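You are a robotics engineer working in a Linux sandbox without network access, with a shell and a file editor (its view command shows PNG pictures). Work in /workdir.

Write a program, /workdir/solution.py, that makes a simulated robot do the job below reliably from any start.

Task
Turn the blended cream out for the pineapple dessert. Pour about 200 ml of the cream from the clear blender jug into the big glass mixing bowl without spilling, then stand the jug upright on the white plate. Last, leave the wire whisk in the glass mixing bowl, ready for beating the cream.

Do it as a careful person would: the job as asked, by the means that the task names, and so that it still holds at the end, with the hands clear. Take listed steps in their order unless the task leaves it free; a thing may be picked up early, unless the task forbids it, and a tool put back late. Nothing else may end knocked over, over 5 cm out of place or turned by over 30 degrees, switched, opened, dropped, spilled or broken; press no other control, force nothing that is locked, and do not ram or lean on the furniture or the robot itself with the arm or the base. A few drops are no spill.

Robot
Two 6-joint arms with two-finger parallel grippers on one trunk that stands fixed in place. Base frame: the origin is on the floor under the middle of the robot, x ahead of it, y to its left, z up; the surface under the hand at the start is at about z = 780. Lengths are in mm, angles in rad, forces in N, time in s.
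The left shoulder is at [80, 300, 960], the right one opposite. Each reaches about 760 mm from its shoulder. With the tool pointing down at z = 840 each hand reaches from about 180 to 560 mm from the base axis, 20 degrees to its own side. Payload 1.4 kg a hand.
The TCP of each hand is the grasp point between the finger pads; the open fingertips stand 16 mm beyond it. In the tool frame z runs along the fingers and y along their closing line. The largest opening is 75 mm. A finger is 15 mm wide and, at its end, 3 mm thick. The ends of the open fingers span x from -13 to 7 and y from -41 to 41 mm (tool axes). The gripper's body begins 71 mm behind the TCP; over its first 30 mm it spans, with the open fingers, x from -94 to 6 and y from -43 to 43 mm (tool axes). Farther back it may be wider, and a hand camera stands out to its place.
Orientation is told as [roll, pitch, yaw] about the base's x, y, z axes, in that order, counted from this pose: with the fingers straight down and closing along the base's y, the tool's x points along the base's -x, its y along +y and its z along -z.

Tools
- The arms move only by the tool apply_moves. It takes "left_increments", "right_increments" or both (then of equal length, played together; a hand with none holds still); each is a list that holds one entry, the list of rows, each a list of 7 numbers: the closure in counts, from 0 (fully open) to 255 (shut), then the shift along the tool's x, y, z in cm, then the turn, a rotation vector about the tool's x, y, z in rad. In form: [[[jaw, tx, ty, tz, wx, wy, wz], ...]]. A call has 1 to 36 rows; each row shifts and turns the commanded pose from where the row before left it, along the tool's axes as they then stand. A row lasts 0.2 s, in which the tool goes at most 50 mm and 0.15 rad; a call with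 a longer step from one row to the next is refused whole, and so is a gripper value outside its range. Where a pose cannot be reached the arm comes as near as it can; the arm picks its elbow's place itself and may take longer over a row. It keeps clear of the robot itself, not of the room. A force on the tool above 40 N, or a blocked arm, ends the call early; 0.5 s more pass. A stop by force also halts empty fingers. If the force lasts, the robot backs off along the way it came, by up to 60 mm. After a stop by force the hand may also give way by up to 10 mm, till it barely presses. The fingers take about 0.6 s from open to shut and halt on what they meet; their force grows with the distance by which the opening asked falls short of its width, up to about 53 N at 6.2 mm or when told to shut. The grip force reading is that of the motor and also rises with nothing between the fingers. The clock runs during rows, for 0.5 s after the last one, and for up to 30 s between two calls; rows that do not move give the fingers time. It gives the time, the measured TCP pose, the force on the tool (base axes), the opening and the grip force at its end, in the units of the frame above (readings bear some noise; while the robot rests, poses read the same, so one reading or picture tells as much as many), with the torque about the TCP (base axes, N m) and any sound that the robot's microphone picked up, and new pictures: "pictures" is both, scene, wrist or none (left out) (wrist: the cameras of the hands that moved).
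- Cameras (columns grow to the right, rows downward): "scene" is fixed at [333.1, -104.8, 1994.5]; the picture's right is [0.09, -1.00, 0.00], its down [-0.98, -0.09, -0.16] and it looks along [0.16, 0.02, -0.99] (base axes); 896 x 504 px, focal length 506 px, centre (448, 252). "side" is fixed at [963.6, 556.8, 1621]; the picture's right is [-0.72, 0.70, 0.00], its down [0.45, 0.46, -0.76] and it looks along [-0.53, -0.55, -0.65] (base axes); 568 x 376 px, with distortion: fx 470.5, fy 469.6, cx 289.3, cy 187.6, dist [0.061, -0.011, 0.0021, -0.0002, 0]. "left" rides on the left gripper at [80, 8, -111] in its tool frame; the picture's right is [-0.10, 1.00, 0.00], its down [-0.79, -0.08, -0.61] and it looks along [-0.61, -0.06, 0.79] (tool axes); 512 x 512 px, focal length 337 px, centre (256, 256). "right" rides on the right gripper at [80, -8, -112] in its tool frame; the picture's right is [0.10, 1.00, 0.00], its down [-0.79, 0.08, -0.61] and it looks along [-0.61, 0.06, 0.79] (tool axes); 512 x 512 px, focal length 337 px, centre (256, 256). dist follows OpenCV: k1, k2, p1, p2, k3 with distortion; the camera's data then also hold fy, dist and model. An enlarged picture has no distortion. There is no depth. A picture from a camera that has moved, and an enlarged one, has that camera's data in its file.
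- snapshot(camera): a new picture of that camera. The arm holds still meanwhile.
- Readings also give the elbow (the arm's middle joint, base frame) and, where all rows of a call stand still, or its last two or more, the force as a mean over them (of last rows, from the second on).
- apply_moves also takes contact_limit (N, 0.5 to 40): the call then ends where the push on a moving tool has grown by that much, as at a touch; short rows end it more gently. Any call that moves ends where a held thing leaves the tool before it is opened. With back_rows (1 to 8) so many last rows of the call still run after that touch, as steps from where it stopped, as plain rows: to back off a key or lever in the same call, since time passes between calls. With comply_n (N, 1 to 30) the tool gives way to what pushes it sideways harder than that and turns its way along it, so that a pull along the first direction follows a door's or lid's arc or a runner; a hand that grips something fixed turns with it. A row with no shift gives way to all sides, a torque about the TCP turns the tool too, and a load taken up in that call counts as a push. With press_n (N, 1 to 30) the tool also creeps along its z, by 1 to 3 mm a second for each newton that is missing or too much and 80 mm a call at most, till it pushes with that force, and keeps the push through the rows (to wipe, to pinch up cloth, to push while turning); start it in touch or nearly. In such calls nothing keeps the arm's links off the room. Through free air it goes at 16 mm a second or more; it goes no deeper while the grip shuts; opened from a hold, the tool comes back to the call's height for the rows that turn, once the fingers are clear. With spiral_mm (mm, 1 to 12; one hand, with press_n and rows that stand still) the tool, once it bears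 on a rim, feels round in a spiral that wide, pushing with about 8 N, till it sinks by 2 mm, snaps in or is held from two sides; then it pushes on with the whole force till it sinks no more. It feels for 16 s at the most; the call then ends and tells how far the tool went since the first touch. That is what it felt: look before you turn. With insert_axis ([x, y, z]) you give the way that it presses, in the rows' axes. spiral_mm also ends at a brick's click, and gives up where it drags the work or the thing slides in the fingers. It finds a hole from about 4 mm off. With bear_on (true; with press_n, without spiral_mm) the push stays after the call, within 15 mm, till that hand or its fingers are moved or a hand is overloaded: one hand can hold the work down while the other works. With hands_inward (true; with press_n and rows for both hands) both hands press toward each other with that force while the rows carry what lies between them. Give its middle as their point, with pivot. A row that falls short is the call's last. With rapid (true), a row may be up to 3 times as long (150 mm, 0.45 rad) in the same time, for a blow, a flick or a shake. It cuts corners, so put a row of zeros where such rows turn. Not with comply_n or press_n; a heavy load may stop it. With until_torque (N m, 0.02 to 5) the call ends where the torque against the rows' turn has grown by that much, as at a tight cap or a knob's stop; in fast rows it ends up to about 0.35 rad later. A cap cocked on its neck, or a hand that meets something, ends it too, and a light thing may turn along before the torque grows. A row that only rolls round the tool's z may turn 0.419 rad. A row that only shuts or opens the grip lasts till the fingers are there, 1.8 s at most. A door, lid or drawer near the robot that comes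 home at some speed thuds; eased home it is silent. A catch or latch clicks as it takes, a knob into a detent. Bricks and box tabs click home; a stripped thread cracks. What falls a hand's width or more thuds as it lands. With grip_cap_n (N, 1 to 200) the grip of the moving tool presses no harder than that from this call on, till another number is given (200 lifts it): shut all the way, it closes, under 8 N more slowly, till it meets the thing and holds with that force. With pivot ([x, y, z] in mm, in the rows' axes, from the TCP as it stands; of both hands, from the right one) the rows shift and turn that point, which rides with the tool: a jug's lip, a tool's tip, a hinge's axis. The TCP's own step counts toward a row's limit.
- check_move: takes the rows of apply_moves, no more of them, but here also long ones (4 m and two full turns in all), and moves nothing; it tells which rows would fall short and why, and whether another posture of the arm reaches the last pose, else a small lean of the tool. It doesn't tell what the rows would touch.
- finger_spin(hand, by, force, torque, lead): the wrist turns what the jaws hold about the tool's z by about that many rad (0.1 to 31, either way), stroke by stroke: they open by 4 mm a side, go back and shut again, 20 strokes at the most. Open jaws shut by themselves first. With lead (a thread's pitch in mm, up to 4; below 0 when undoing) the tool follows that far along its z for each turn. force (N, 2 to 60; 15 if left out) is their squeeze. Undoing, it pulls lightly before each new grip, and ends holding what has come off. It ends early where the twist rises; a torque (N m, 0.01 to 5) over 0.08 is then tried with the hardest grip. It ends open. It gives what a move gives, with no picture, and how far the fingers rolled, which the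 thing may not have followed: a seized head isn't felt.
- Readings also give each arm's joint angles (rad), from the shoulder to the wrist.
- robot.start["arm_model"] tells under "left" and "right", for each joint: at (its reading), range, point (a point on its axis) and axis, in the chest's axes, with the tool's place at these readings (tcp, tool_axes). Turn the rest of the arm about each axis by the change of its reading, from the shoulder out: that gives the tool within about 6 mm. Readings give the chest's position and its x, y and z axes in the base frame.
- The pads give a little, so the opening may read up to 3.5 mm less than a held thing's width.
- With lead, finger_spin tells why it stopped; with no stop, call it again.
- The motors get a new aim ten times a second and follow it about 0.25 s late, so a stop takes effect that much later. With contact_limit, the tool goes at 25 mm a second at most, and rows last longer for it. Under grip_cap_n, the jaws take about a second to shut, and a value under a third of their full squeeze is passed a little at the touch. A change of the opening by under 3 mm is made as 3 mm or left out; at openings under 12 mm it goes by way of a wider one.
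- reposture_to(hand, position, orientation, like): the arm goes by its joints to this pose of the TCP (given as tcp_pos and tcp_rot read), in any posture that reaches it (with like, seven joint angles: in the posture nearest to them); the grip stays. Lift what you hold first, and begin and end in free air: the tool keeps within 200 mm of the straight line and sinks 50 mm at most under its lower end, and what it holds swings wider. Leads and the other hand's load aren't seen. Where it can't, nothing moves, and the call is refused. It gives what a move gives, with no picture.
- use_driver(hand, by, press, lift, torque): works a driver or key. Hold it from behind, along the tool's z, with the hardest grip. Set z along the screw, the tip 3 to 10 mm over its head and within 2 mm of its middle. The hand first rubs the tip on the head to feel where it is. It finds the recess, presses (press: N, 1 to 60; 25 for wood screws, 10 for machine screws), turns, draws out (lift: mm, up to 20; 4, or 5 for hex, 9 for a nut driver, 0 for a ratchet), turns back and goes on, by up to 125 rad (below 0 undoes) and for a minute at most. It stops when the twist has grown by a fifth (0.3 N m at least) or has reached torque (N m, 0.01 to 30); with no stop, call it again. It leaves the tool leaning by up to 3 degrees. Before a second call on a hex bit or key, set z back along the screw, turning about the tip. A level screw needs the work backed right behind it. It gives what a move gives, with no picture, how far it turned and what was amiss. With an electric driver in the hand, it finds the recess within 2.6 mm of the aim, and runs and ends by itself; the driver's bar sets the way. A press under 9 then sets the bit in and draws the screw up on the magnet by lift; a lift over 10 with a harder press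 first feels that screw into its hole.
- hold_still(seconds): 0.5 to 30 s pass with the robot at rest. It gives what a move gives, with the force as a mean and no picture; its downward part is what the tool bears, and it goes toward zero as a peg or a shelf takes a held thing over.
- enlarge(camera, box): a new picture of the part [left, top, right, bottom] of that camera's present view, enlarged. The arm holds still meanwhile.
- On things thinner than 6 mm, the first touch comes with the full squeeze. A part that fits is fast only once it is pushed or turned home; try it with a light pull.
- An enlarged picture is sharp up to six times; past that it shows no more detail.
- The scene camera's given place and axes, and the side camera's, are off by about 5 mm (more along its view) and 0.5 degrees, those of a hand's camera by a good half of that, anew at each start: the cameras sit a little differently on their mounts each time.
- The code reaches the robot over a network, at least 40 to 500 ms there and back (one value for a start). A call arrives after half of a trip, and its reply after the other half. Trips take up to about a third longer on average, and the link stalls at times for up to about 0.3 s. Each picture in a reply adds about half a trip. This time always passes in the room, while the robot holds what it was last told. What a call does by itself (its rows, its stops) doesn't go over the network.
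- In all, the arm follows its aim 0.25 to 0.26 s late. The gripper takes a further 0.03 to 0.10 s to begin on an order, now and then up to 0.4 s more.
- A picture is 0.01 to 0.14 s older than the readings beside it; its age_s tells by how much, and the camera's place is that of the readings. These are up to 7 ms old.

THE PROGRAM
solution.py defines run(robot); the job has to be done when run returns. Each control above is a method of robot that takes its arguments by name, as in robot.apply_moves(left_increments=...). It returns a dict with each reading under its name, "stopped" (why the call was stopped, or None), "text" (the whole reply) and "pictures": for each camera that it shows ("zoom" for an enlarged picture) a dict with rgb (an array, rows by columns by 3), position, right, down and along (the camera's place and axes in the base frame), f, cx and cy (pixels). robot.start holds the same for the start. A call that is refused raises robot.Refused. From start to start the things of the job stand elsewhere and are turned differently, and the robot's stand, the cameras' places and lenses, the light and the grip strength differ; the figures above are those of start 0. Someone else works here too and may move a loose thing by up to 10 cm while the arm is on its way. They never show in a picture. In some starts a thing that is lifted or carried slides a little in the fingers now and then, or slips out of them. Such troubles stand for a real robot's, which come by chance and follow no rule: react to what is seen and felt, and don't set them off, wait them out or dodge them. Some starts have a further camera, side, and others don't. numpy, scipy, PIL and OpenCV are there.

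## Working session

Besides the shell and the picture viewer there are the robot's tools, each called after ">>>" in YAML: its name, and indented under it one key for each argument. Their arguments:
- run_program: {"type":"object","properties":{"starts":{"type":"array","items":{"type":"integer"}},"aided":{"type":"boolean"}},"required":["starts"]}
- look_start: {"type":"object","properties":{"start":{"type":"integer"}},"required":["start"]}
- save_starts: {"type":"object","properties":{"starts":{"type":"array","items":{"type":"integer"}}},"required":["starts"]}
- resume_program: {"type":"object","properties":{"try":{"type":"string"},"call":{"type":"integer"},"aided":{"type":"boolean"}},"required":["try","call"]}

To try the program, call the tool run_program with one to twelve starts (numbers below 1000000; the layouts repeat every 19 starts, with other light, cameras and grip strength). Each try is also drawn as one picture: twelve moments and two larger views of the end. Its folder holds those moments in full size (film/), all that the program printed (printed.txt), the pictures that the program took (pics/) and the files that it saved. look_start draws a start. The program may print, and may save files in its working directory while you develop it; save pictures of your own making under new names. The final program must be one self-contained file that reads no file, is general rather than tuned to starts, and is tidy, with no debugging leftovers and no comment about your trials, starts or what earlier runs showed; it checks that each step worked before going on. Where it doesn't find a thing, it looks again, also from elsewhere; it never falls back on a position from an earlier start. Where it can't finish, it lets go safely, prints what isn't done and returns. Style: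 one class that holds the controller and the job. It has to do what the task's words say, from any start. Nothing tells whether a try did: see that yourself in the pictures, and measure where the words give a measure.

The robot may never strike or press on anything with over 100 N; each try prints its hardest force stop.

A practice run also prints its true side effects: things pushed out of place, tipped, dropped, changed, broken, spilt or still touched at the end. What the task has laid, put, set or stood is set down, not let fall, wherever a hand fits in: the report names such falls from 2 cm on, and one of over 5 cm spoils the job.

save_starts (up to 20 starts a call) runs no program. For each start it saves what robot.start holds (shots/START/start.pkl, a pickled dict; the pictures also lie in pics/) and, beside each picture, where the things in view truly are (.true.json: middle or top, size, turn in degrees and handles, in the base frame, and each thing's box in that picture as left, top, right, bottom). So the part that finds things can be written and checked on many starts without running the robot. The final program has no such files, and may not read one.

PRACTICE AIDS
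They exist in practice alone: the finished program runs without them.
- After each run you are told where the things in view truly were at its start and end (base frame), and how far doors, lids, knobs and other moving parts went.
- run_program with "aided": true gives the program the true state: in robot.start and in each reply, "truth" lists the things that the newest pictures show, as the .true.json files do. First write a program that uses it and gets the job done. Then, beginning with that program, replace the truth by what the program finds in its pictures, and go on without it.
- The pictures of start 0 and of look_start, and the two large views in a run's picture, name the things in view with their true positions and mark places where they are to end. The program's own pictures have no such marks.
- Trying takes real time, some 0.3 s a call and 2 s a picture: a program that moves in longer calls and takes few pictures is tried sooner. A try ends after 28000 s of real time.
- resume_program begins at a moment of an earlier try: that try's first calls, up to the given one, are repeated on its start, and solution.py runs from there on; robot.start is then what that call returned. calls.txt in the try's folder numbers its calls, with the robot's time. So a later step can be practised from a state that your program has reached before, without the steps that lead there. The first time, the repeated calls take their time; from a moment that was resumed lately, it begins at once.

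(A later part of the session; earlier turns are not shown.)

>>> run_program:
  starts: [46,1015,65,58,1005,2017]

```text
start 46: the program ran to its end; ended at 437 s after 219 calls; force stops 0; side effects: none; picture: runs/044_start46/film.png
truly, at the start (base frame, mm): blender jug middle [671.0, 76.0, 891.0], turned -19.0 degrees; glass mixing bowl middle [620.0, -170.0, 830.0], turned -90.0 degrees; side plate middle [502.0, 357.0, 790.0], turned 161.0 degrees; whisk middle [447.0, 8.0, 807.0], turned 83.0 degrees; teaspoon middle [792.0, 274.0, 834.0], turned -75.0 degrees; small black cup middle [798.0, 245.0, 808.0], turned -90.0 degrees; drinking glass middle [808.0, -140.0, 826.0], turned -90.0 degrees; filler cap middle [765.0, 550.0, 801.0], turned -70.0 degrees
truly, at the end (base frame, mm): blender jug middle [512.0, 375.0, 897.0], turned -118.0 degrees; glass mixing bowl middle [620.0, -170.0, 830.0], turned -90.0 degrees; side plate middle [502.0, 357.0, 790.0], turned 161.0 degrees; whisk middle [589.0, -128.0, 869.0], turned -45.0 degrees
truly, parts that move: blender speed dial turns from 0 (shut) to 135 (open) degrees: 0 at the start, 0 to 0 on the way, 0 at the end; pulse button slides from 0 (shut) to 3 (open) mm: -0 at the start, -0 to -0 on the way, -0 at the end; jug safety pin slides from 0 (shut) to 5 (open) mm: -0 at the start, -0 to -0 on the way, -0 at the end
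The cream is poured, the jug stands on the plate and the whisk lies in the bowl.
poured 195.0

start 1015: the program ran to its end; ended at 436 s after 222 calls; force stops 0; side effects: none; picture: runs/044_start1015/film.png
truly, at the start (base frame, mm): blender jug middle [671.0, 76.0, 891.0], turned -19.0 degrees; glass mixing bowl middle [620.0, -170.0, 830.0], turned -90.0 degrees; side plate middle [502.0, 357.0, 790.0], turned 161.0 degrees; whisk middle [447.0, 8.0, 807.0], turned 83.0 degrees; teaspoon middle [792.0, 274.0, 834.0], turned -75.0 degrees; small black cup middle [798.0, 245.0, 808.0], turned -90.0 degrees; drinking glass middle [808.0, -140.0, 826.0], turned -90.0 degrees
truly, at the end (base frame, mm): blender jug middle [504.0, 372.0, 897.0], turned -105.0 degrees; glass mixing bowl middle [620.0, -170.0, 830.0], turned -90.0 degrees; side plate middle [502.0, 357.0, 790.0], turned 161.0 degrees; whisk middle [574.0, -197.0, 866.0], turned 32.0 degrees
truly, parts that move: blender speed dial turns from 0 (shut) to 135 (open) degrees: 0 at the start, 0 to 0 on the way, 0 at the end; pulse button slides from 0 (shut) to 3 (open) mm: -0 at the start, -0 to -0 on the way, -0 at the end; jug safety pin slides from 0 (shut) to 5 (open) mm: -0 at the start, -0 to -0 on the way, -0 at the end
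The cream is poured, the jug stands on the plate and the whisk lies in the bowl.
poured 195.0

start 65: the program ran to its end; ended at 509 s after 226 calls; force stops 0; side effects: none; picture: runs/044_start65/film.png
truly, at the start (base frame, mm): blender jug middle [671.0, 76.0, 891.0], turned -19.0 degrees; glass mixing bowl middle [620.0, -170.0, 830.0], turned -90.0 degrees; side plate middle [502.0, 357.0, 790.0], turned 161.0 degrees; whisk middle [447.0, 8.0, 807.0], turned 83.0 degrees; teaspoon middle [792.0, 274.0, 834.0], turned -75.0 degrees; small black cup middle [798.0, 245.0, 808.0], turned -90.0 degrees; drinking glass middle [808.0, -140.0, 826.0], turned -90.0 degrees; filler cap middle [765.0, 550.0, 801.0], turned -70.0 degrees
truly, at the end (base frame, mm): blender jug middle [509.0, 378.0, 897.0], turned -104.0 degrees; glass mixing bowl middle [619.0, -170.0, 830.0], turned -91.0 degrees; side plate middle [502.0, 357.0, 790.0], turned 161.0 degrees; whisk middle [584.0, -132.0, 869.0], turned -48.0 degrees
truly, parts that move: blender speed dial turns from 0 (shut) to 135 (open) degrees: 0 at the start, 0 to 0 on the way, 0 at the end; pulse button slides from 0 (shut) to 3 (open) mm: -0 at the start, -0 to -0 on the way, -0 at the end; jug safety pin slides from 0 (shut) to 5 (open) mm: -0 at the start, -0 to -0 on the way, -0 at the end
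The cream is poured, the jug stands on the plate and the whisk lies in the bowl.
poured 198.0

start 58: the program ran to its end; ended at 452 s after 207 calls; force stops 0; side effects: none; picture: runs/044_start58/film.png
truly, at the start (base frame, mm): blender jug middle [624.0, -42.0, 891.0], turned -5.0 degrees; glass mixing bowl middle [563.0, -398.0, 830.0], turned -176.0 degrees; side plate middle [494.0, 236.0, 790.0], turned -89.0 degrees; whisk middle [446.0, -65.0, 807.0], turned 89.0 degrees; filler cap middle [765.0, 450.0, 801.0], turned -70.0 degrees; blender lid middle [765.0, 450.0, 792.0], turned -70.0 degrees; drinking glass middle [808.0, -240.0, 826.0], turned -90.0 degrees; teaspoon middle [792.0, 174.0, 834.0], turned -75.0 degrees; small black cup middle [798.0, 145.0, 808.0], turned -90.0 degrees
truly, at the end (base frame, mm): blender jug middle [477.0, 221.0, 897.0], turned 27.0 degrees; glass mixing bowl middle [563.0, -398.0, 830.0], turned -176.0 degrees; side plate middle [491.0, 229.0, 790.0], turned -80.0 degrees; whisk middle [528.0, -437.0, 867.0], turned 46.0 degrees
truly, parts that move: blender speed dial turns from 0 (shut) to 135 (open) degrees: 0 at the start, 0 to 0 on the way, 0 at the end; pulse button slides from 0 (shut) to 3 (open) mm: -0 at the start, -0 to -0 on the way, -0 at the end; jug safety pin slides from 0 (shut) to 5 (open) mm: -0 at the start, -0 to -0 on the way, -0 at the end
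The cream is poured, the jug stands on the plate and the whisk lies in the bowl.
poured 197.0

start 1005: the program ran to its end; ended at 496 s after 219 calls; force stops 0; side effects: none; picture: runs/044_start1005/film.png
truly, at the start (base frame, mm): blender jug middle [659.0, 84.0, 891.0], turned -88.0 degrees; glass mixing bowl middle [592.0, -338.0, 830.0], turned -141.0 degrees; side plate middle [482.0, 307.0, 790.0], turned -3.0 degrees; whisk middle [429.0, 12.0, 807.0], turned 93.0 degrees; teaspoon middle [792.0, 224.0, 834.0], turned -75.0 degrees; small black cup middle [798.0, 195.0, 808.0], turned -90.0 degrees; filler cap middle [765.0, 500.0, 801.0], turned -70.0 degrees; blender lid middle [765.0, 500.0, 792.0], turned -70.0 degrees; drinking glass middle [808.0, -190.0, 826.0], turned -90.0 degrees
truly, at the end (base frame, mm): blender jug middle [490.0, 327.0, 897.0], turned -104.0 degrees; glass mixing bowl middle [592.0, -338.0, 830.0], turned -141.0 degrees; side plate middle [482.0, 307.0, 790.0], turned -3.0 degrees; whisk middle [574.0, -288.0, 868.0], turned -62.0 degrees
truly, parts that move: blender speed dial turns from 0 (shut) to 135 (open) degrees: 0 at the start, 0 to 0 on the way, 0 at the end; pulse button slides from 0 (shut) to 3 (open) mm: -0 at the start, -0 to -0 on the way, -0 at the end; jug safety pin slides from 0 (shut) to 5 (open) mm: -0 at the start, -0 to -0 on the way, -0 at the end
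The cream is poured, the jug stands on the plate and the whisk lies in the bowl.
poured 195.0

start 2017: the program ran to its end; ended at 808 s after 367 calls; force stops 0; side effects: jug tipped; spilled 20 ml or g; side plate was pushed out of place; something was spilt; picture: runs/044_start2017/film.png
truly, at the start (base frame, mm): blender jug middle [618.0, -21.0, 891.0], turned -1.0 degrees; glass mixing bowl middle [627.0, -265.0, 830.0], turned -2.0 degrees; side plate middle [533.0, 309.0, 790.0], turned -178.0 degrees; whisk middle [441.0, -139.0, 807.0], turned -98.0 degrees; blender lid middle [765.0, 450.0, 792.0], turned -70.0 degrees; drinking glass middle [808.0, -240.0, 826.0], turned -90.0 degrees; teaspoon middle [792.0, 174.0, 834.0], turned -75.0 degrees; small black cup middle [798.0, 145.0, 808.0], turned -90.0 degrees
truly, at the end (base frame, mm): blender jug middle [654.0, 182.0, 839.0], turned 110.0 degrees; glass mixing bowl middle [627.0, -265.0, 830.0], turned -2.0 degrees; side plate middle [544.0, 415.0, 790.0], turned -178.0 degrees; whisk middle [441.0, -139.0, 807.0], turned -98.0 degrees
truly, parts that move: blender speed dial turns from 0 (shut) to 135 (open) degrees: 0 at the start, 0 to 0 on the way, 0 at the end; pulse button slides from 0 (shut) to 3 (open) mm: -0 at the start, -0 to -0 on the way, -0 at the end
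Stopped because the jug is nowhere to be seen. Not done: standing the jug on the plate, leaving the whisk in the bowl, checking that the jug still stands on the plate.
EXC
```

```bash
cd /workdir/dev; ls; ls ../runs | tail -12; wc sol.py job.py; cat fin.sh lg.sh
```

```text
base.py
base2.py
base3.py
cal.py
cams.pkl
cams.py
dbg.py
e1.py
e10.py
e11.py
e12.py
e13.py
e14.py
e15.py
e16.py
e17.py
e18.py
e19.py
e2.py
e20.py
e3.py
e4.py
e5.py
e6.py
e7.py
e8.py
e9.py
ed.py
expo.py
f1.py
f2.py
f3.py
fin.sh
geo.py
job.py
job_029.py
job_030.py
job_033.py
job_034.py
job_036.py
job_037.py
job_040.py
kin.py
lg.sh
mk.sh
mock.py
mp.py
mr.py
near.pkl
ov.py
plan1.py
plan2.py
plan3.py
plan4.py
plan5.py
pours.py
see.py
sights.pkl
sol.py
sol_029.py
sol_030.py
sol_033.py
sol_034.py
sol_036.py
sol_037.py
sol_040.py
stub.py
t1.py
t10.py
t11.py
t12.py
t13.py
t14.py
t15.py
t16.py
t17.py
t18.py
t19.py
t2.py
t20.py
t21.py
t22.py
t23.py
t24.py
t25.py
t26.py
t27.py
t28.py
t29.py
t3.py
t30.py
t31.py
t32.py
t33.py
t34.py
t4.py
t5.py
t6.py
t7.py
t8.py
t9.py
u2.py
util.py
v.py
v1
wb.py
whiskfits.pkl
039_start41
039_start46
039_start50
039_start58
039_start65
040_start1015
044_start1005
044_start1015
044_start2017
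044_start46
044_start58
044_start65
  468  3272 22452 sol.py
  870  5298 46235 job.py
 1338  8570 68687 total
#!/bin/bash
cd /workdir/dev; (cat sol.py job.py; printf '\n\ndef run(robot):\n    CreamJob(robot).run()\n') > ../solution.py; python -c "import ast;ast.parse(open('/workdir/solution.py').read())"; awk 'length>120{print FILENAME": "FNR}' ../solution.py
#!/bin/bash
# lg.sh RUN FROM TO : compact log lines between calls
awk -v a=$2 -v b=$3 '{ if (match($0,/\[[0-9]+[]|]/)) n=substr($0,RSTART+1,RLENGTH-2)+0; if (n>=a && n<=b) print }' /workdir/runs/$1/log.txt | sed 's/  */ /g; s/\. / /g; s/\.\]/]/g' | cut -c1-${4:-150}
```

View /workdir/runs/044_start2017/film.png

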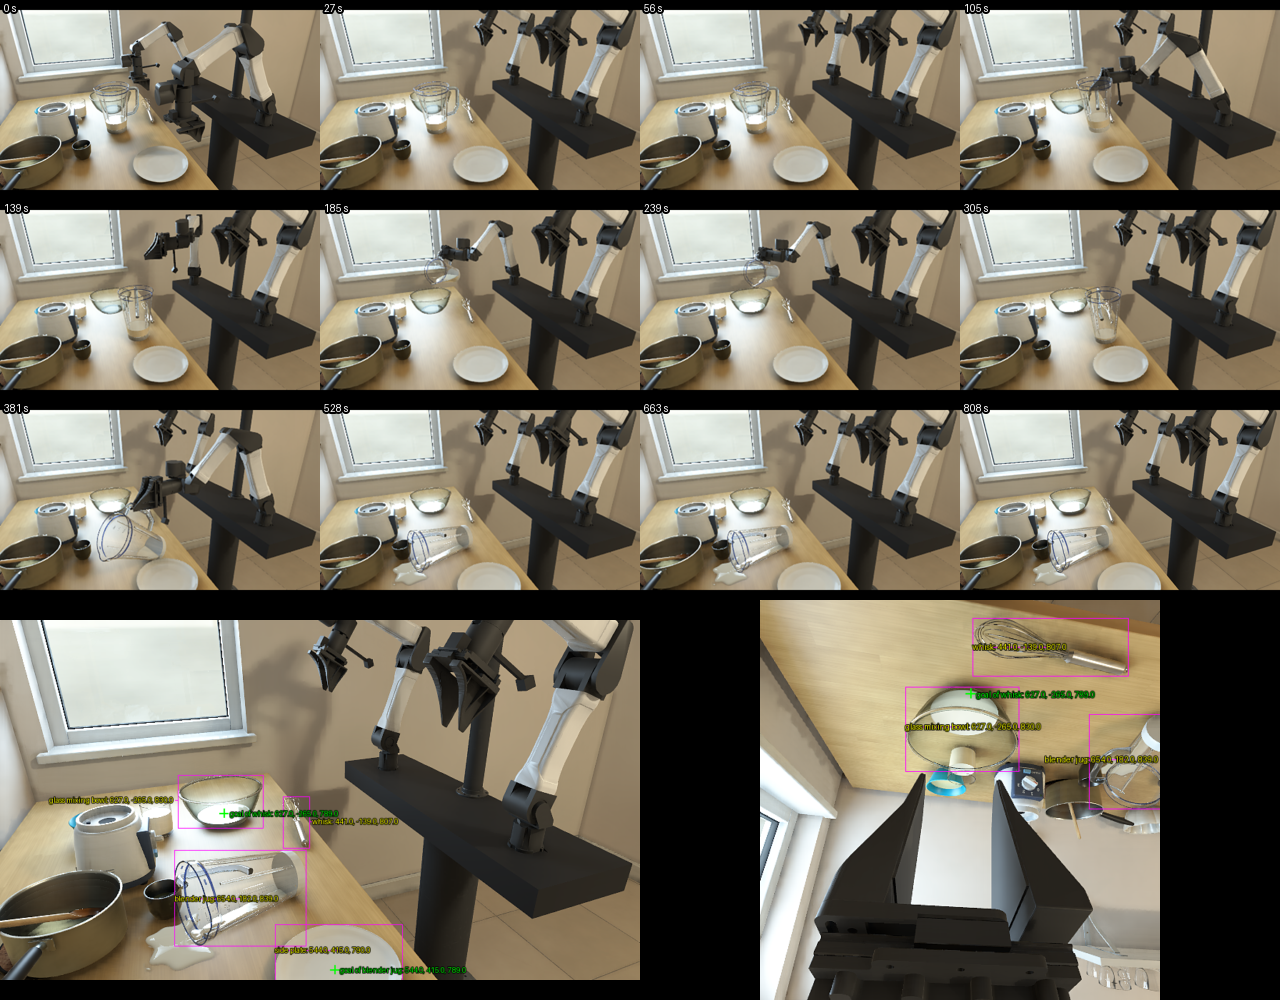

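```bash
cd /workdir/dev; cat sol.py
```

```text
"""Pour 200 ml of cream from the blender jug into the glass bowl, stand the jug on the plate
and leave the whisk in the bowl.

Things are found by laying their outlines over the camera pictures. The arms are steered in joint
space, with the sag of their soft joints under the jug's weight added to every command.
Lengths are in mm, angles in rad, forces in N, volumes in ml.
"""
from contextlib import suppress
from functools import partial
from itertools import product
from types import SimpleNamespace

import cv2
import numpy as np
from scipy.ndimage import maximum_filter1d, uniform_filter1d
from scipy.spatial.transform import Rotation

TABLE = 780.0
PORTION = 200.0
UP = np.array([0.0, 0.0, 1.0])

# ---------------------------------------------------------------- arms

SIDES = {"left": 1, "right": -1}
POINTING_DOWN = np.diag([-1.0, 1.0, -1.0])
LOWER = np.array([-2.583, -1.536, 0.36, -1.536, -1.536, -2.059])
UPPER = np.array([2.583, 2.059, 3.054, 1.536, 1.536, 2.059])
UPPER_ARM, FOREARM, ELBOW_BEND, WRIST, HAND_Z, HAND_X = 264.0, 252.2, 0.2402, 74.0, 166.3, 44.0
STIFFNESS = np.array([80.0, 80.0, 80.0, 10.0, 10.0, 10.0])  # N m per rad
MAX_SAG = 70.0  # a call that ends with the tool much farther from its command counts as blocked
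MAX_SLACK = 0.14
PARKED = np.array([0.0, -0.35, 1.45, 1.45, 0.0, 0.0])
RAISED = np.array([0.0, -0.4, 1.5, 0.5, 0.0, 0.0])
OPEN, AJAR, NARROW, SHUT = 0, 120, 153, 255


def turn(vector):
    return Rotation.from_rotvec(vector).as_matrix()


def turn_vector(R):
    return Rotation.from_matrix(R).as_rotvec()


def heading(yaw, tilt=0.0):
    """Axes turned about the vertical by yaw, with their x then dipped by tilt."""
    return turn(np.multiply.outer(yaw, UP)) @ turn(np.multiply.outer(tilt, [0.0, 1.0, 0.0]))


def yaw_of(R):
    return np.arctan2(-R[0, 1], R[1, 1])


def tilt_of(R):
    return np.arctan2(-R[2, 0], R[2, 2])


def wrap(angle):
    return (angle + np.pi) % (2 * np.pi) - np.pi


def ease(n):
    t = np.arange(1, n + 1) / n
    return t * t * (3 - 2 * t)


def forward(side, q):
    """Joint angles (..., 6) -> TCP, tool axes, a point on each joint and each joint's axis."""
    q1, q2, q3, q4, q5, q6 = np.moveaxis(np.asarray(q, float)[..., None], -2, 0)
    out = np.concatenate([np.cos(q1), np.sin(q1), 0 * q1], -1)
    across = np.cross(UP, out)

    def link(angle):
        return np.sin(angle) * out + np.cos(angle) * UP

    base = np.array([60.0, 300.0 * side, 960.0]) + 0 * out
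    shoulder = base + 20 * out
    elbow = shoulder + UPPER_ARM * link(q2)
    wrist = elbow + FOREARM * link(q2 + q3 - ELBOW_BEND)
    pitch = q2 + q3 + q4
    hand = wrist + WRIST * link(pitch)
    under = link(pitch + np.pi / 2)
    z = link(pitch) * np.cos(q5) + across * np.sin(q5)
    x = under * np.cos(q6) + np.cross(z, under) * np.sin(q6)
    return (hand + HAND_Z * z + HAND_X * x, np.stack([x, np.cross(z, x), z], -1),
            np.stack([base, shoulder, elbow, wrist, hand, hand], -2),
            np.stack([UP + 0 * out, across, across, across, -under, z], -2))


def inverse(side, p, R):
    """TCP and tool axes -> joint angles and how far they are from a limit or from full stretch."""
    x, z = R[..., :, 0], R[..., :, 2]
    hand = p - HAND_Z * z - HAND_X * x - [60.0, 300.0 * side, 960.0]
    q1 = np.arctan2(hand[..., 1], hand[..., 0])
    out = np.stack([np.cos(q1), np.sin(q1), 0 * q1], -1)
    q5 = np.arcsin(np.clip((z * np.cross(UP, out)).sum(-1), -1, 1))
    pitch = wrap(np.arctan2((z * out).sum(-1), z[..., 2]) - np.pi / 2) + np.pi / 2
    under = np.cos(pitch)[..., None] * out - np.sin(pitch)[..., None] * UP
    q6 = np.arctan2((np.cross(under, x) * z).sum(-1), (under * x).sum(-1))
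    reach = np.hypot(hand[..., 0], hand[..., 1]) - 20 - WRIST * np.sin(pitch)
    height = hand[..., 2] - WRIST * np.cos(pitch)
    span = np.hypot(reach, height)
    cosine = (span ** 2 - UPPER_ARM ** 2 - FOREARM ** 2) / (2 * UPPER_ARM * FOREARM)
    bend = np.arccos(np.clip(cosine, -1, 0.98))
    q2 = np.arctan2(reach, height) - np.arctan2(FOREARM * np.sin(bend), UPPER_ARM + FOREARM * np.cos(bend))
    q3 = bend + ELBOW_BEND
    q = np.stack([q1, q2, q3, pitch - q2 - q3, q5, q6], -1)
    return q, np.minimum(np.minimum(q - LOWER, UPPER - q).min(-1), (UPPER_ARM + FOREARM + 7 - span) / 120)


def counter_sag(side, q, weight, centre):
    """Joint angles to command so that the arm stands at q with a weight at centre (tool axes)."""
    p, R, points, axes = forward(side, q)
    lever = ((p + R @ centre)[..., None, :] - points) / 1000
    return q + np.cross(axes, lever)[..., 2] * np.asarray(weight)[..., None] / STIFFNESS


def hand_balls(side):
    """Balls (x, y, z, radius in tool axes) that enclose a hand and its camera."""
    pairs = [(-3, 22, 8, 9), (-10, 25, -12, 16), (-20, 29, -38, 22), (-22, 34, -58, 22), (-66, 34, -58, 22),
             (-20, 30, -85, 28), (-68, 30, -85, 28)]
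    return np.array([(x, s * y, z, r) for x, y, z, r in pairs for s in (1, -1)]
                    + [(-44, 0, -125, 36), (-44, 0, -166, 45), (-95, 0, -166, 35), (80, 8 * side, -114, 15),
                       (40, 0, -120, 14)], float)


def place(points, origin, R):
    return origin[..., None, :] + points[:, :3] @ np.swapaxes(R, -1, -2)


def gaps(centres, radii, posts):
    """Sideways and upward gaps between balls and upright cylinders (x, y, radius, top)."""
    aside = np.hypot(centres[..., None, 0] - posts[:, 0], centres[..., None, 1] - posts[:, 1]) - posts[:, 2]
    return aside - radii[:, None], centres[..., None, 2] - posts[:, 3] - radii[:, None]


def arm_balls(side, q, carried=np.zeros((0, 4))):
    """Centres and radii of balls that enclose an arm, its hand and what that carries."""
    p, R, points, _ = forward(side, q)
    balls = np.vstack([hand_balls(side), carried])
    t = np.linspace(0.25, 1, 4)[:, None]
    links = [points[..., k, None, :] * (1 - t) + points[..., k + 1, None, :] * t for k in (1, 2)]
    return np.concatenate([place(balls, p, R)] + links, -2), np.r_[balls[:, 3], np.full(8, 42.0)]


def clearance(side, q, posts, carried=np.zeros((0, 4))):
    """Least gap between the cylinders and the arm with the balls that it carries."""
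    return np.maximum(*gaps(*arm_balls(side, q, carried), posts)).min((-1, -2))


# ---------------------------------------------------------------- pictures

BLUE, EDGE, PALE, WIRE = range(4)  # a blue line, any edge, an edge from warm to pale, a thin line
DIRECTIONS = 12


def project(picture, points):
    """Column, row and pixels per mm of points in a picture."""
    d = points - picture["position"]
    z = np.maximum(d @ picture["along"], 1.0)
    x, y = d @ picture["right"] / z, d @ picture["down"] / z
    if picture.get("dist") is not None:
        k1, k2, p1, p2, k3 = picture["dist"]
        r2 = np.minimum(x * x + y * y, 1.5)
        gain = 1 + r2 * (k1 + r2 * (k2 + r2 * k3))
        x, y = (x * gain + 2 * p1 * x * y + p2 * (r2 + 2 * x * x), y * gain + p1 * (r2 + 2 * y * y) + 2 * p2 * x * y)
    f = picture["f"]
    return picture["cx"] + f * x - 0.5, picture["cy"] + picture.get("fy", f) * y - 0.5, f / z


def in_sight(picture, points, centres, radii):
    """Which of the points lie within a picture and behind none of the balls."""
    u, v, scale = project(picture, points)
    ball_u, ball_v, ball_scale = (a[..., None, :] for a in project(picture, centres))
    covered = np.hypot(u[..., None] - ball_u, v[..., None] - ball_v) < radii * ball_scale
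    rows, columns = picture["rgb"].shape[:2]
    return (u > 0) & (u < columns) & (v > 0) & (v < rows) & ~(covered & (ball_scale > scale[..., None])).any(-1)


def blur(image, width):
    return cv2.GaussianBlur(image, (0, 0), float(width))


def slopes(image):
    return cv2.Sobel(image, -1, 1, 0, scale=1 / 8), cv2.Sobel(image, -1, 0, 1, scale=1 / 8)


def curvatures(image):
    dx, dy = slopes(image)
    return np.stack([*slopes(dx), slopes(dy)[1]], -1)


def line_maps(picture, near, outline):
    """How much each pixel looks like a piece of the outline, in percent.

    The indices are coarse to fine, kind of line, its direction, row and column."""
    scale = min(float(project(picture, near)[2]), 2.5)
    light = np.log(picture["rgb"].astype(np.float32) + 15)
    tint = light[..., 2] - light[..., 0]
    thickness = max(0.7, 1.1 * scale)
    grey, hue = slopes(blur(light.mean(-1), 0.7)), slopes(blur(tint, 1.0))
    blue, thin = curvatures(blur(tint, thickness)), curvatures(blur(light.mean(-1), 0.7 * thickness))
    steep = np.hypot(*slopes(blur(light.mean(-1), 1.5 * thickness)))
    maps = np.zeros((3, 4, DIRECTIONS, tint.shape[0] + 2, tint.shape[1] + 2), np.int8)
    for k in range(DIRECTIONS):
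        c, s = float(np.cos(np.pi * k / DIRECTIONS)), float(np.sin(np.pi * k / DIRECTIONS))
        across, along = (np.array(w, np.float32) for w in ([c * c, 2 * c * s, s * s], [s * s, -2 * c * s, c * c]))
        warming = c * hue[0] + s * hue[1]
        for kind in np.unique(outline[:, 8]).astype(int):
            if kind == BLUE:
                ridge = np.maximum(-(blue @ across) - np.abs(blue @ along), 0) * (thickness ** 2 + 1)
                sign = ridge / (ridge + 0.04)
            elif kind == EDGE:
                edge = np.maximum(np.hypot(c * grey[0] + s * grey[1], 2 * warming)
                                  - 2 * np.hypot(c * grey[1] - s * grey[0], 2 * (c * hue[1] - s * hue[0])), 0)
                sign = edge / (edge + 0.03)
            elif kind == PALE:
                sign = np.tanh(warming / 0.04)
            else:
                wire = np.maximum((np.abs(thin @ across) - 2 * np.abs(thin @ along)) * (thickness + 0.5)
                                  - 1.3 * steep, 0)
                sign = wire / (wire + 0.02)
            clutter = 0.7 * cv2.blur(cv2.blur(sign, (21, 21)), (21, 21))
            for level, width in enumerate((max(2.0, 3.0 * scale), max(1.2, 1.3 * scale), 0.6)):
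                maps[level, kind, k, 1:-1, 1:-1] = np.rint(100 * (blur(sign, width) - clutter)).clip(-127, 127)
    return maps


def stroke(points, kind, weight, aside=0.0):
    """Outline rows for a polyline; aside shifts it sideways in the picture, as the flank of a tube."""
    n = len(points) - 1
    aside = np.broadcast_to(aside, n + 1)
    return np.c_[points[:-1], points[1:], aside[:-1], aside[1:], np.full(n, kind), np.full(n, weight / n)]


def flanks(points, radius, weight):
    return np.vstack([stroke(points, EDGE, weight / 2, s * np.asarray(radius)) for s in (1, -1)])


def circle(radius, height, n=48):
    a = np.linspace(0, 2 * np.pi, n + 1)
    radius = radius / np.cos(np.pi / n)
    return np.c_[radius * np.cos(a), radius * np.sin(a), height + 0 * a]


def divide(corners, n):
    corners = np.array(corners, float)
    way = np.r_[0, np.cumsum(np.linalg.norm(np.diff(corners, axis=0), axis=1))]
    return np.stack([np.interp(np.linspace(0, way[-1], n + 1), way, c) for c in corners.T], 1)


def trace(picture, outline, origins, axes):
    """Column, row and normal direction of each piece of an outline, for many poses."""
    u0, v0, scale = project(picture, place(outline, origins, axes))
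    u1, v1, _ = project(picture, place(outline[:, 3:], origins, axes))
    du, dv = u1 - u0, v1 - v0
    scale = scale / (np.hypot(du, dv) + 1e-6)
    aside, flare = scale * (outline[:, 6] + outline[:, 7]) / 2, scale * (outline[:, 7] - outline[:, 6])
    return (u0 + u1) / 2 - dv * aside, (v0 + v1) / 2 + du * aside, np.arctan2(dv * flare - du, dv + du * flare)


def match(picture, maps, outline, origins, axes):
    """How well the outline lies on the picture in each of the poses."""
    u, v, normal = trace(picture, outline, origins, axes)
    k = np.rint(normal * (DIRECTIONS / np.pi)).astype(int)
    kind = outline[:, 8].astype(int)
    row, column = (np.clip(a + 1.5, 0, n - 1).astype(int) for a, n in zip((v, u), maps.shape[2:]))
    found = maps[kind, k % DIRECTIONS, row, column]
    return np.where((kind == PALE) & (k % (2 * DIRECTIONS) >= DIRECTIONS), -found, found) @ outline[:, 9] / 100


def fit(picture, outline, origin, R, spread, rng, tries=6000, keep=3, pivot=None):
    """The pose near the given one in which the outline matches best.

    spread holds the doubt in x, y, z and in the turns about them; a wide one is searched evenly.
    The turns go round the outline's middle, but those about x and y round pivot if one is given."""
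    maps, spread = picture["maps"], np.array(spread, float)
    middle = origin + R @ np.average(outline[:, :3], 0, np.abs(outline[:, 9]))
    pivot = middle if pivot is None else pivot
    wide = spread > [45, 45, 45, 1.5, 1.5, 1.5]

    def poses(x):
        x = x * spread
        tilts = turn(x[:, 3:] * [1, 1, 0])
        turns = tilts @ turn(x[:, 3:] * UP)
        return pivot + x[:, :3] + tilts @ (middle - pivot) + turns @ (origin - middle), turns @ R

    def value(x, level):
        return match(picture, maps[level], outline, *poses(x)) - 0.002 * (x * x) @ ~wide

    seeds = np.where(wide, rng.uniform(-1, 1, (tries, 6)), rng.normal(size=(tries, 6)))
    promise = np.concatenate([value(x, 0) for x in np.array_split(seeds, tries // 500)])
    tipping = 10 / (83 + np.linalg.norm(middle - pivot))
    step = np.minimum(1, np.array([10, 10, 10, tipping, tipping, 0.12]) / spread)
    results = []
    for _ in range(keep):
        x, cover = seeds[promise.argmax()], np.diag(step ** 2)
        promise[np.linalg.norm((seeds - x) / step, axis=1) < 3] = -np.inf
        for level in [0] * 6 + [1] * 7 + [2] * 7:
            trials = x + rng.normal(size=(200, 6)) @ np.linalg.cholesky(cover + 1e-10 * np.eye(6)).T
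            best = trials[np.argsort(-value(trials, level))[:18]]
            cover = 0.35 * cover + 0.78 * (best - x).T @ (best - x) / len(best)
            x = best.mean(0)
        results.append((value(x[None], 2)[0], x))
    score, x = max(results, key=lambda result: result[0])
    origins, axes = poses(x[None])
    return SimpleNamespace(origin=origins[0], R=axes[0], score=score, picture=picture)


def best_of(finds):
    return max(filter(None, finds), key=lambda find: find.score, default=None)


# ---------------------------------------------------------------- the things, each in its own axes

# Jug: origin under its middle, x toward the spout. Whisk: origin at its middle, x toward the wires.
HANDLE = [(-72, 0, 203), (-101, 0, 201), (-108.5, 0, 196), (-113, 0, 187), (-110, 0, 111), (-93.5, 0, 75),
          (-60, 0, 68.5)]
LIP = np.array([83.0, 0.0, 220.0])
JUG_CENTRE = np.array([-8.0, 0.0, 85.0])
JUG_WEIGHT = 5.8
JUG_FLOOR, JUG_BORE, JUG_TAPER, SPOUT_ROOT = 18.0, 46.0, 0.113, 188.0
JUG_BALLS = np.vstack([np.c_[circle(r - 8, h, 12)[1:], np.full(12, 8.0)]
                       for r, h in ((47, 8), (54, 60), (61, 115), (67, 170), (74, 213))]
                      + [np.c_[divide(HANDLE, 7), np.full(8, 9.0)], [(76, 0, 213, 8)]])
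BOWL_RADIUS, BOWL_HEIGHT = 116.0, 101.0
PLATE_FLOOR = 7.0
WHISK_HEIGHT, WHISK_SLOPE = 19.7, -0.073
WHISK_BALLS = np.array([(-130, 0, 0, 14), (-95, 0, 0, 14), (-60, 0, 0, 14), (-25, 0, 0, 14), (10, 0, 0, 14),
                        (45, 0, 0, 20), (82, 0, 0, 28), (117, 0, 0, 28)], float)


def jug_outline(band, brim, handle):
    """The blue band under the rim, the rim and the handle count by these weights."""
    rim = circle(73.8 + 9 * np.exp(-(wrap(np.linspace(0, 2 * np.pi, 65)) / 0.22) ** 2), 220, 64)
    return np.vstack([stroke(circle(69.8, 202.5), BLUE, band), stroke(rim, BLUE, brim), stroke(rim, EDGE, 0.1),
                      stroke(circle(47, 17.5, 32), EDGE, 0.08), stroke(circle(46.5, -3.5, 32), EDGE, 0.08),
                      flanks(divide(HANDLE, 24), 8.1, handle),
                      flanks(divide([(0, 0, 21), (0, 0, 195)], 10), np.linspace(50, 69.5, 11), 0.07)])


def bowl_outline():
    axis = divide([(0, 0, 10), (0, 0, 90)], 12)
    rings = ((115.3, 99, 64, 0.15), (47.5, 3, 32, 0.12), (65, 6, 32, 0.15))
    return np.vstack([stroke(circle(r, h, n), EDGE, weight) for r, h, n, weight in rings]
                     + [flanks(circle(117, 100, 64), 2.4, 0.43),
                        flanks(axis, np.interp(axis[:, 2], [10, 37, 63, 90], [68.5, 92.6, 105.2, 112.3]), 0.15)])


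def plate_outline():
    return np.vstack([stroke(circle(99.9, 19, 64), kind, 0.5) for kind in (EDGE, PALE)])


def steel_outline(weight):
    """The whisk's handle: pale steel whose flanks mirror the table."""
    axis = divide([(-131, 0, 0), (-24, 0, 0)], 14)
    return np.vstack([flanks(axis, 10, 0.43 * weight), stroke(axis, PALE, 0.28 * weight, 8),
                      stroke(axis[::-1], PALE, 0.28 * weight, 8)])


def whisk_outline():
    x = np.array([-14, 15, 40, 60, 78, 92, 104, 115, 124, 131, 137])
    r = np.array([4.5, 9.5, 15.7, 21, 24.7, 26, 25.2, 22.3, 18, 12, 3])
    wires = [stroke(np.c_[x, r * np.cos(a), r * np.sin(a)], WIRE, 0.15) for a in np.arange(10) * np.pi / 5]
    ends = [stroke(circle(9, end, 8)[:, [2, 0, 1]], EDGE, 0.03) for end in (-133, -21)]
    bare = [flanks(divide([(a, 0, 0), (b, 0, 0)], 4), aside, -0.08) for a, b, aside in
            ((-200, -155, 10), (-200, -155, 20), (-110, -10, 26), (160, 205, 10), (160, 205, 24))]
    return np.vstack(wires + ends + bare + [steel_outline(0.3)])


def handle_outline():
    """What a hand's camera sees of the whisk from close by."""
    return np.vstack([steel_outline(0.7), stroke(divide([(-136, 7, 0), (-136, -7, 0)], 4), PALE, 0.15),
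                      stroke(circle(9.5, -25, 12)[3:10, ::-1] * [1, 1, -1], EDGE, 0.06),
                      flanks(divide([(-16, 0, 0), (25, 0, 0)], 5), np.linspace(4.5, 12, 6), 0.1),
                      flanks(divide([(-175, 0, 0), (-145, 0, 0)], 4), 9, -0.1)])


# middle, size: what an enlarged picture has to show; sure: the least match that counts as seen;
# rise: the doubt in height; spin: the doubt in yaw; region: x, y and how far round that to search.
THINGS = {
    "jug": SimpleNamespace(outline=jug_outline(0.35, 0.17, 0.19), middle=[-10, 0, 115], size=170, sure=0.25,
                           rise=6, spin=np.pi, region=(620, 20, 220, 280)),
    "bowl": SimpleNamespace(outline=bowl_outline(), middle=[0, 0, 55], size=150, sure=0.16,
                            rise=4, spin=0.001, region=(590, -260, 200, 280)),
    "plate": SimpleNamespace(outline=plate_outline(), middle=[0, 0, 15], size=135, sure=0.33,
                             rise=6, spin=0.001, region=(540, 280, 210, 260)),
    "whisk": SimpleNamespace(outline=whisk_outline(), middle=[0, 0, 0], size=190, sure=0.23,
                             rise=1, spin=np.pi, region=(460, -20, 150, 260)),
    "near jug": SimpleNamespace(outline=jug_outline(0.3, 0.3, 0.4), middle=[-10, 0, 115], sure=0.18),
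    "near whisk": SimpleNamespace(outline=handle_outline(), middle=[-80, 0, 0], sure=0.29),
}


def jug_radius(level):
    return JUG_BORE + JUG_TAPER * (level - JUG_FLOOR)


def jug_volume(level):
    return np.pi / (3000 * JUG_TAPER) * (jug_radius(level) ** 3 - JUG_BORE ** 3)


def cream_heights(up, level, share, angle):
    """How far along the jug's axis a level surface lies, at a share of the bore and an angle round it."""
    slope = share * (up[0] * np.cos(angle) + up[1] * np.sin(angle))
    return (level - jug_radius(0) * slope) / (up[2] + JUG_TAPER * slope)


def cream_volume(up, level):
    """Volume under a surface at this level above the jug's origin; up is the vertical in the jug's axes."""
    heights = cream_heights(up, level, np.sqrt((np.arange(40)[:, None] + 0.5) / 40), np.arange(72) * np.pi / 36)
    return jug_volume(np.maximum(heights, JUG_FLOOR)).mean()


def cream_outline(up, level):
    angles = np.linspace(-np.pi, np.pi, 241)
    heights = cream_heights(up, level, 1.0, angles)
    shore = np.c_[jug_radius(heights) * np.cos(angles), jug_radius(heights) * np.sin(angles), heights]
    shore = shore[heights > JUG_FLOOR]
    return stroke(divide(np.vstack([shore, shore[:1]]), 120), EDGE, 1.0)


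def lip_of(pose):
    """Where the lip is for a pose (x, y, z, yaw, tilt) of the jug."""
    return pose[:3] + heading(*pose[3:]) @ LIP


def volume_kept(tilt):
    """How much cream stays behind the spout at this tilt."""
    up = heading(0.0, tilt)[2]
    return cream_volume(up, up @ [jug_radius(SPOUT_ROOT), 0, SPOUT_ROOT])


def tilt_to_keep(volume):
    tilts = np.radians(np.arange(83, 50, -0.5))
    return np.interp(volume, [volume_kept(tilt) for tilt in tilts], tilts)


def grip_on_jug(way, point, width, snug, slant, pitch, heights, around=0.0, liking=1.0):
    """A grip, in the jug's axes, for fingers that come along its wall and close across it.

    The fingers' opening reads width on it, and no more than snug once they are far enough past it.
    The approach lists how far before and above the grip the hand halts on its way there."""
    R = heading(0.0, -slant) @ heading(way * np.pi / 2, pitch - np.pi / 2) @ POINTING_DOWN
    return SimpleNamespace(thing="jug", point=heading(around) @ (point + 8 * R[:, 2]), axes=heading(around) @ R,
                           approach=(*zip((81, 81, 58, 38), heights), (18, 2), (0, 0)),
                           width=width, snug=snug, liking=liking)


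def grip_on_whisk(flip, lean, roll):
    """A grip from above on the whisk's handle, with the fingertips just on the table."""
    R = turn([roll, 0, 0]) @ heading(0.0, lean - WHISK_SLOPE) @ heading(flip) @ POINTING_DOWN
    return SimpleNamespace(thing="whisk", point=np.array([-97.0, 0, 0]) - (2 + 6 * abs(lean)) * R[:, 2], axes=R,
                           approach=((110, 30), (100, 0), (50, 0), (22, 0), (0, 0)),
                           liking=1 - 0.5 * abs(lean) - abs(roll))


WHISK_GRIPS = [grip_on_whisk(flip, lean, roll) for roll in (0.0, 0.25, -0.25)
               for flip, leans in ((0.0, (0, 0.3, -0.3, -0.55)), (np.pi, (0, 0.3, -0.3, 0.55))) for lean in leans]
# One finger goes through the jug's handle; where that is out of reach, the jug is first moved by its rim.
HANDLE_GRIPS = [grip_on_jug(way, (-111, 0, 141), 15.5, 15.65, 0.0, 0.09, (197, 57, 31, 14)) for way in (1, -1)]
STEEP_GRIPS = [grip_on_jug(way, (-111, 0, 141), 15.5, 15.65, 0.0, 0.15, (185, 71, 49, 22), liking=0.4) for way in (1, -1)]
RIM_GRIPS = [grip_on_jug(way, (-71, 0, 212), 8.0, np.inf, JUG_TAPER, 0.5, (45, 45, 24, 10), np.radians(around))
             for way in (1, -1) for around in (*range(45, 155, 15), *range(-45, -155, -15))]
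HOVER = 30.0
CRUISE = 45.0
INSET = 16.0
REST_TILT = 1.0  # at this tilt the jug's lip is over the bowl and no cream runs yet
```

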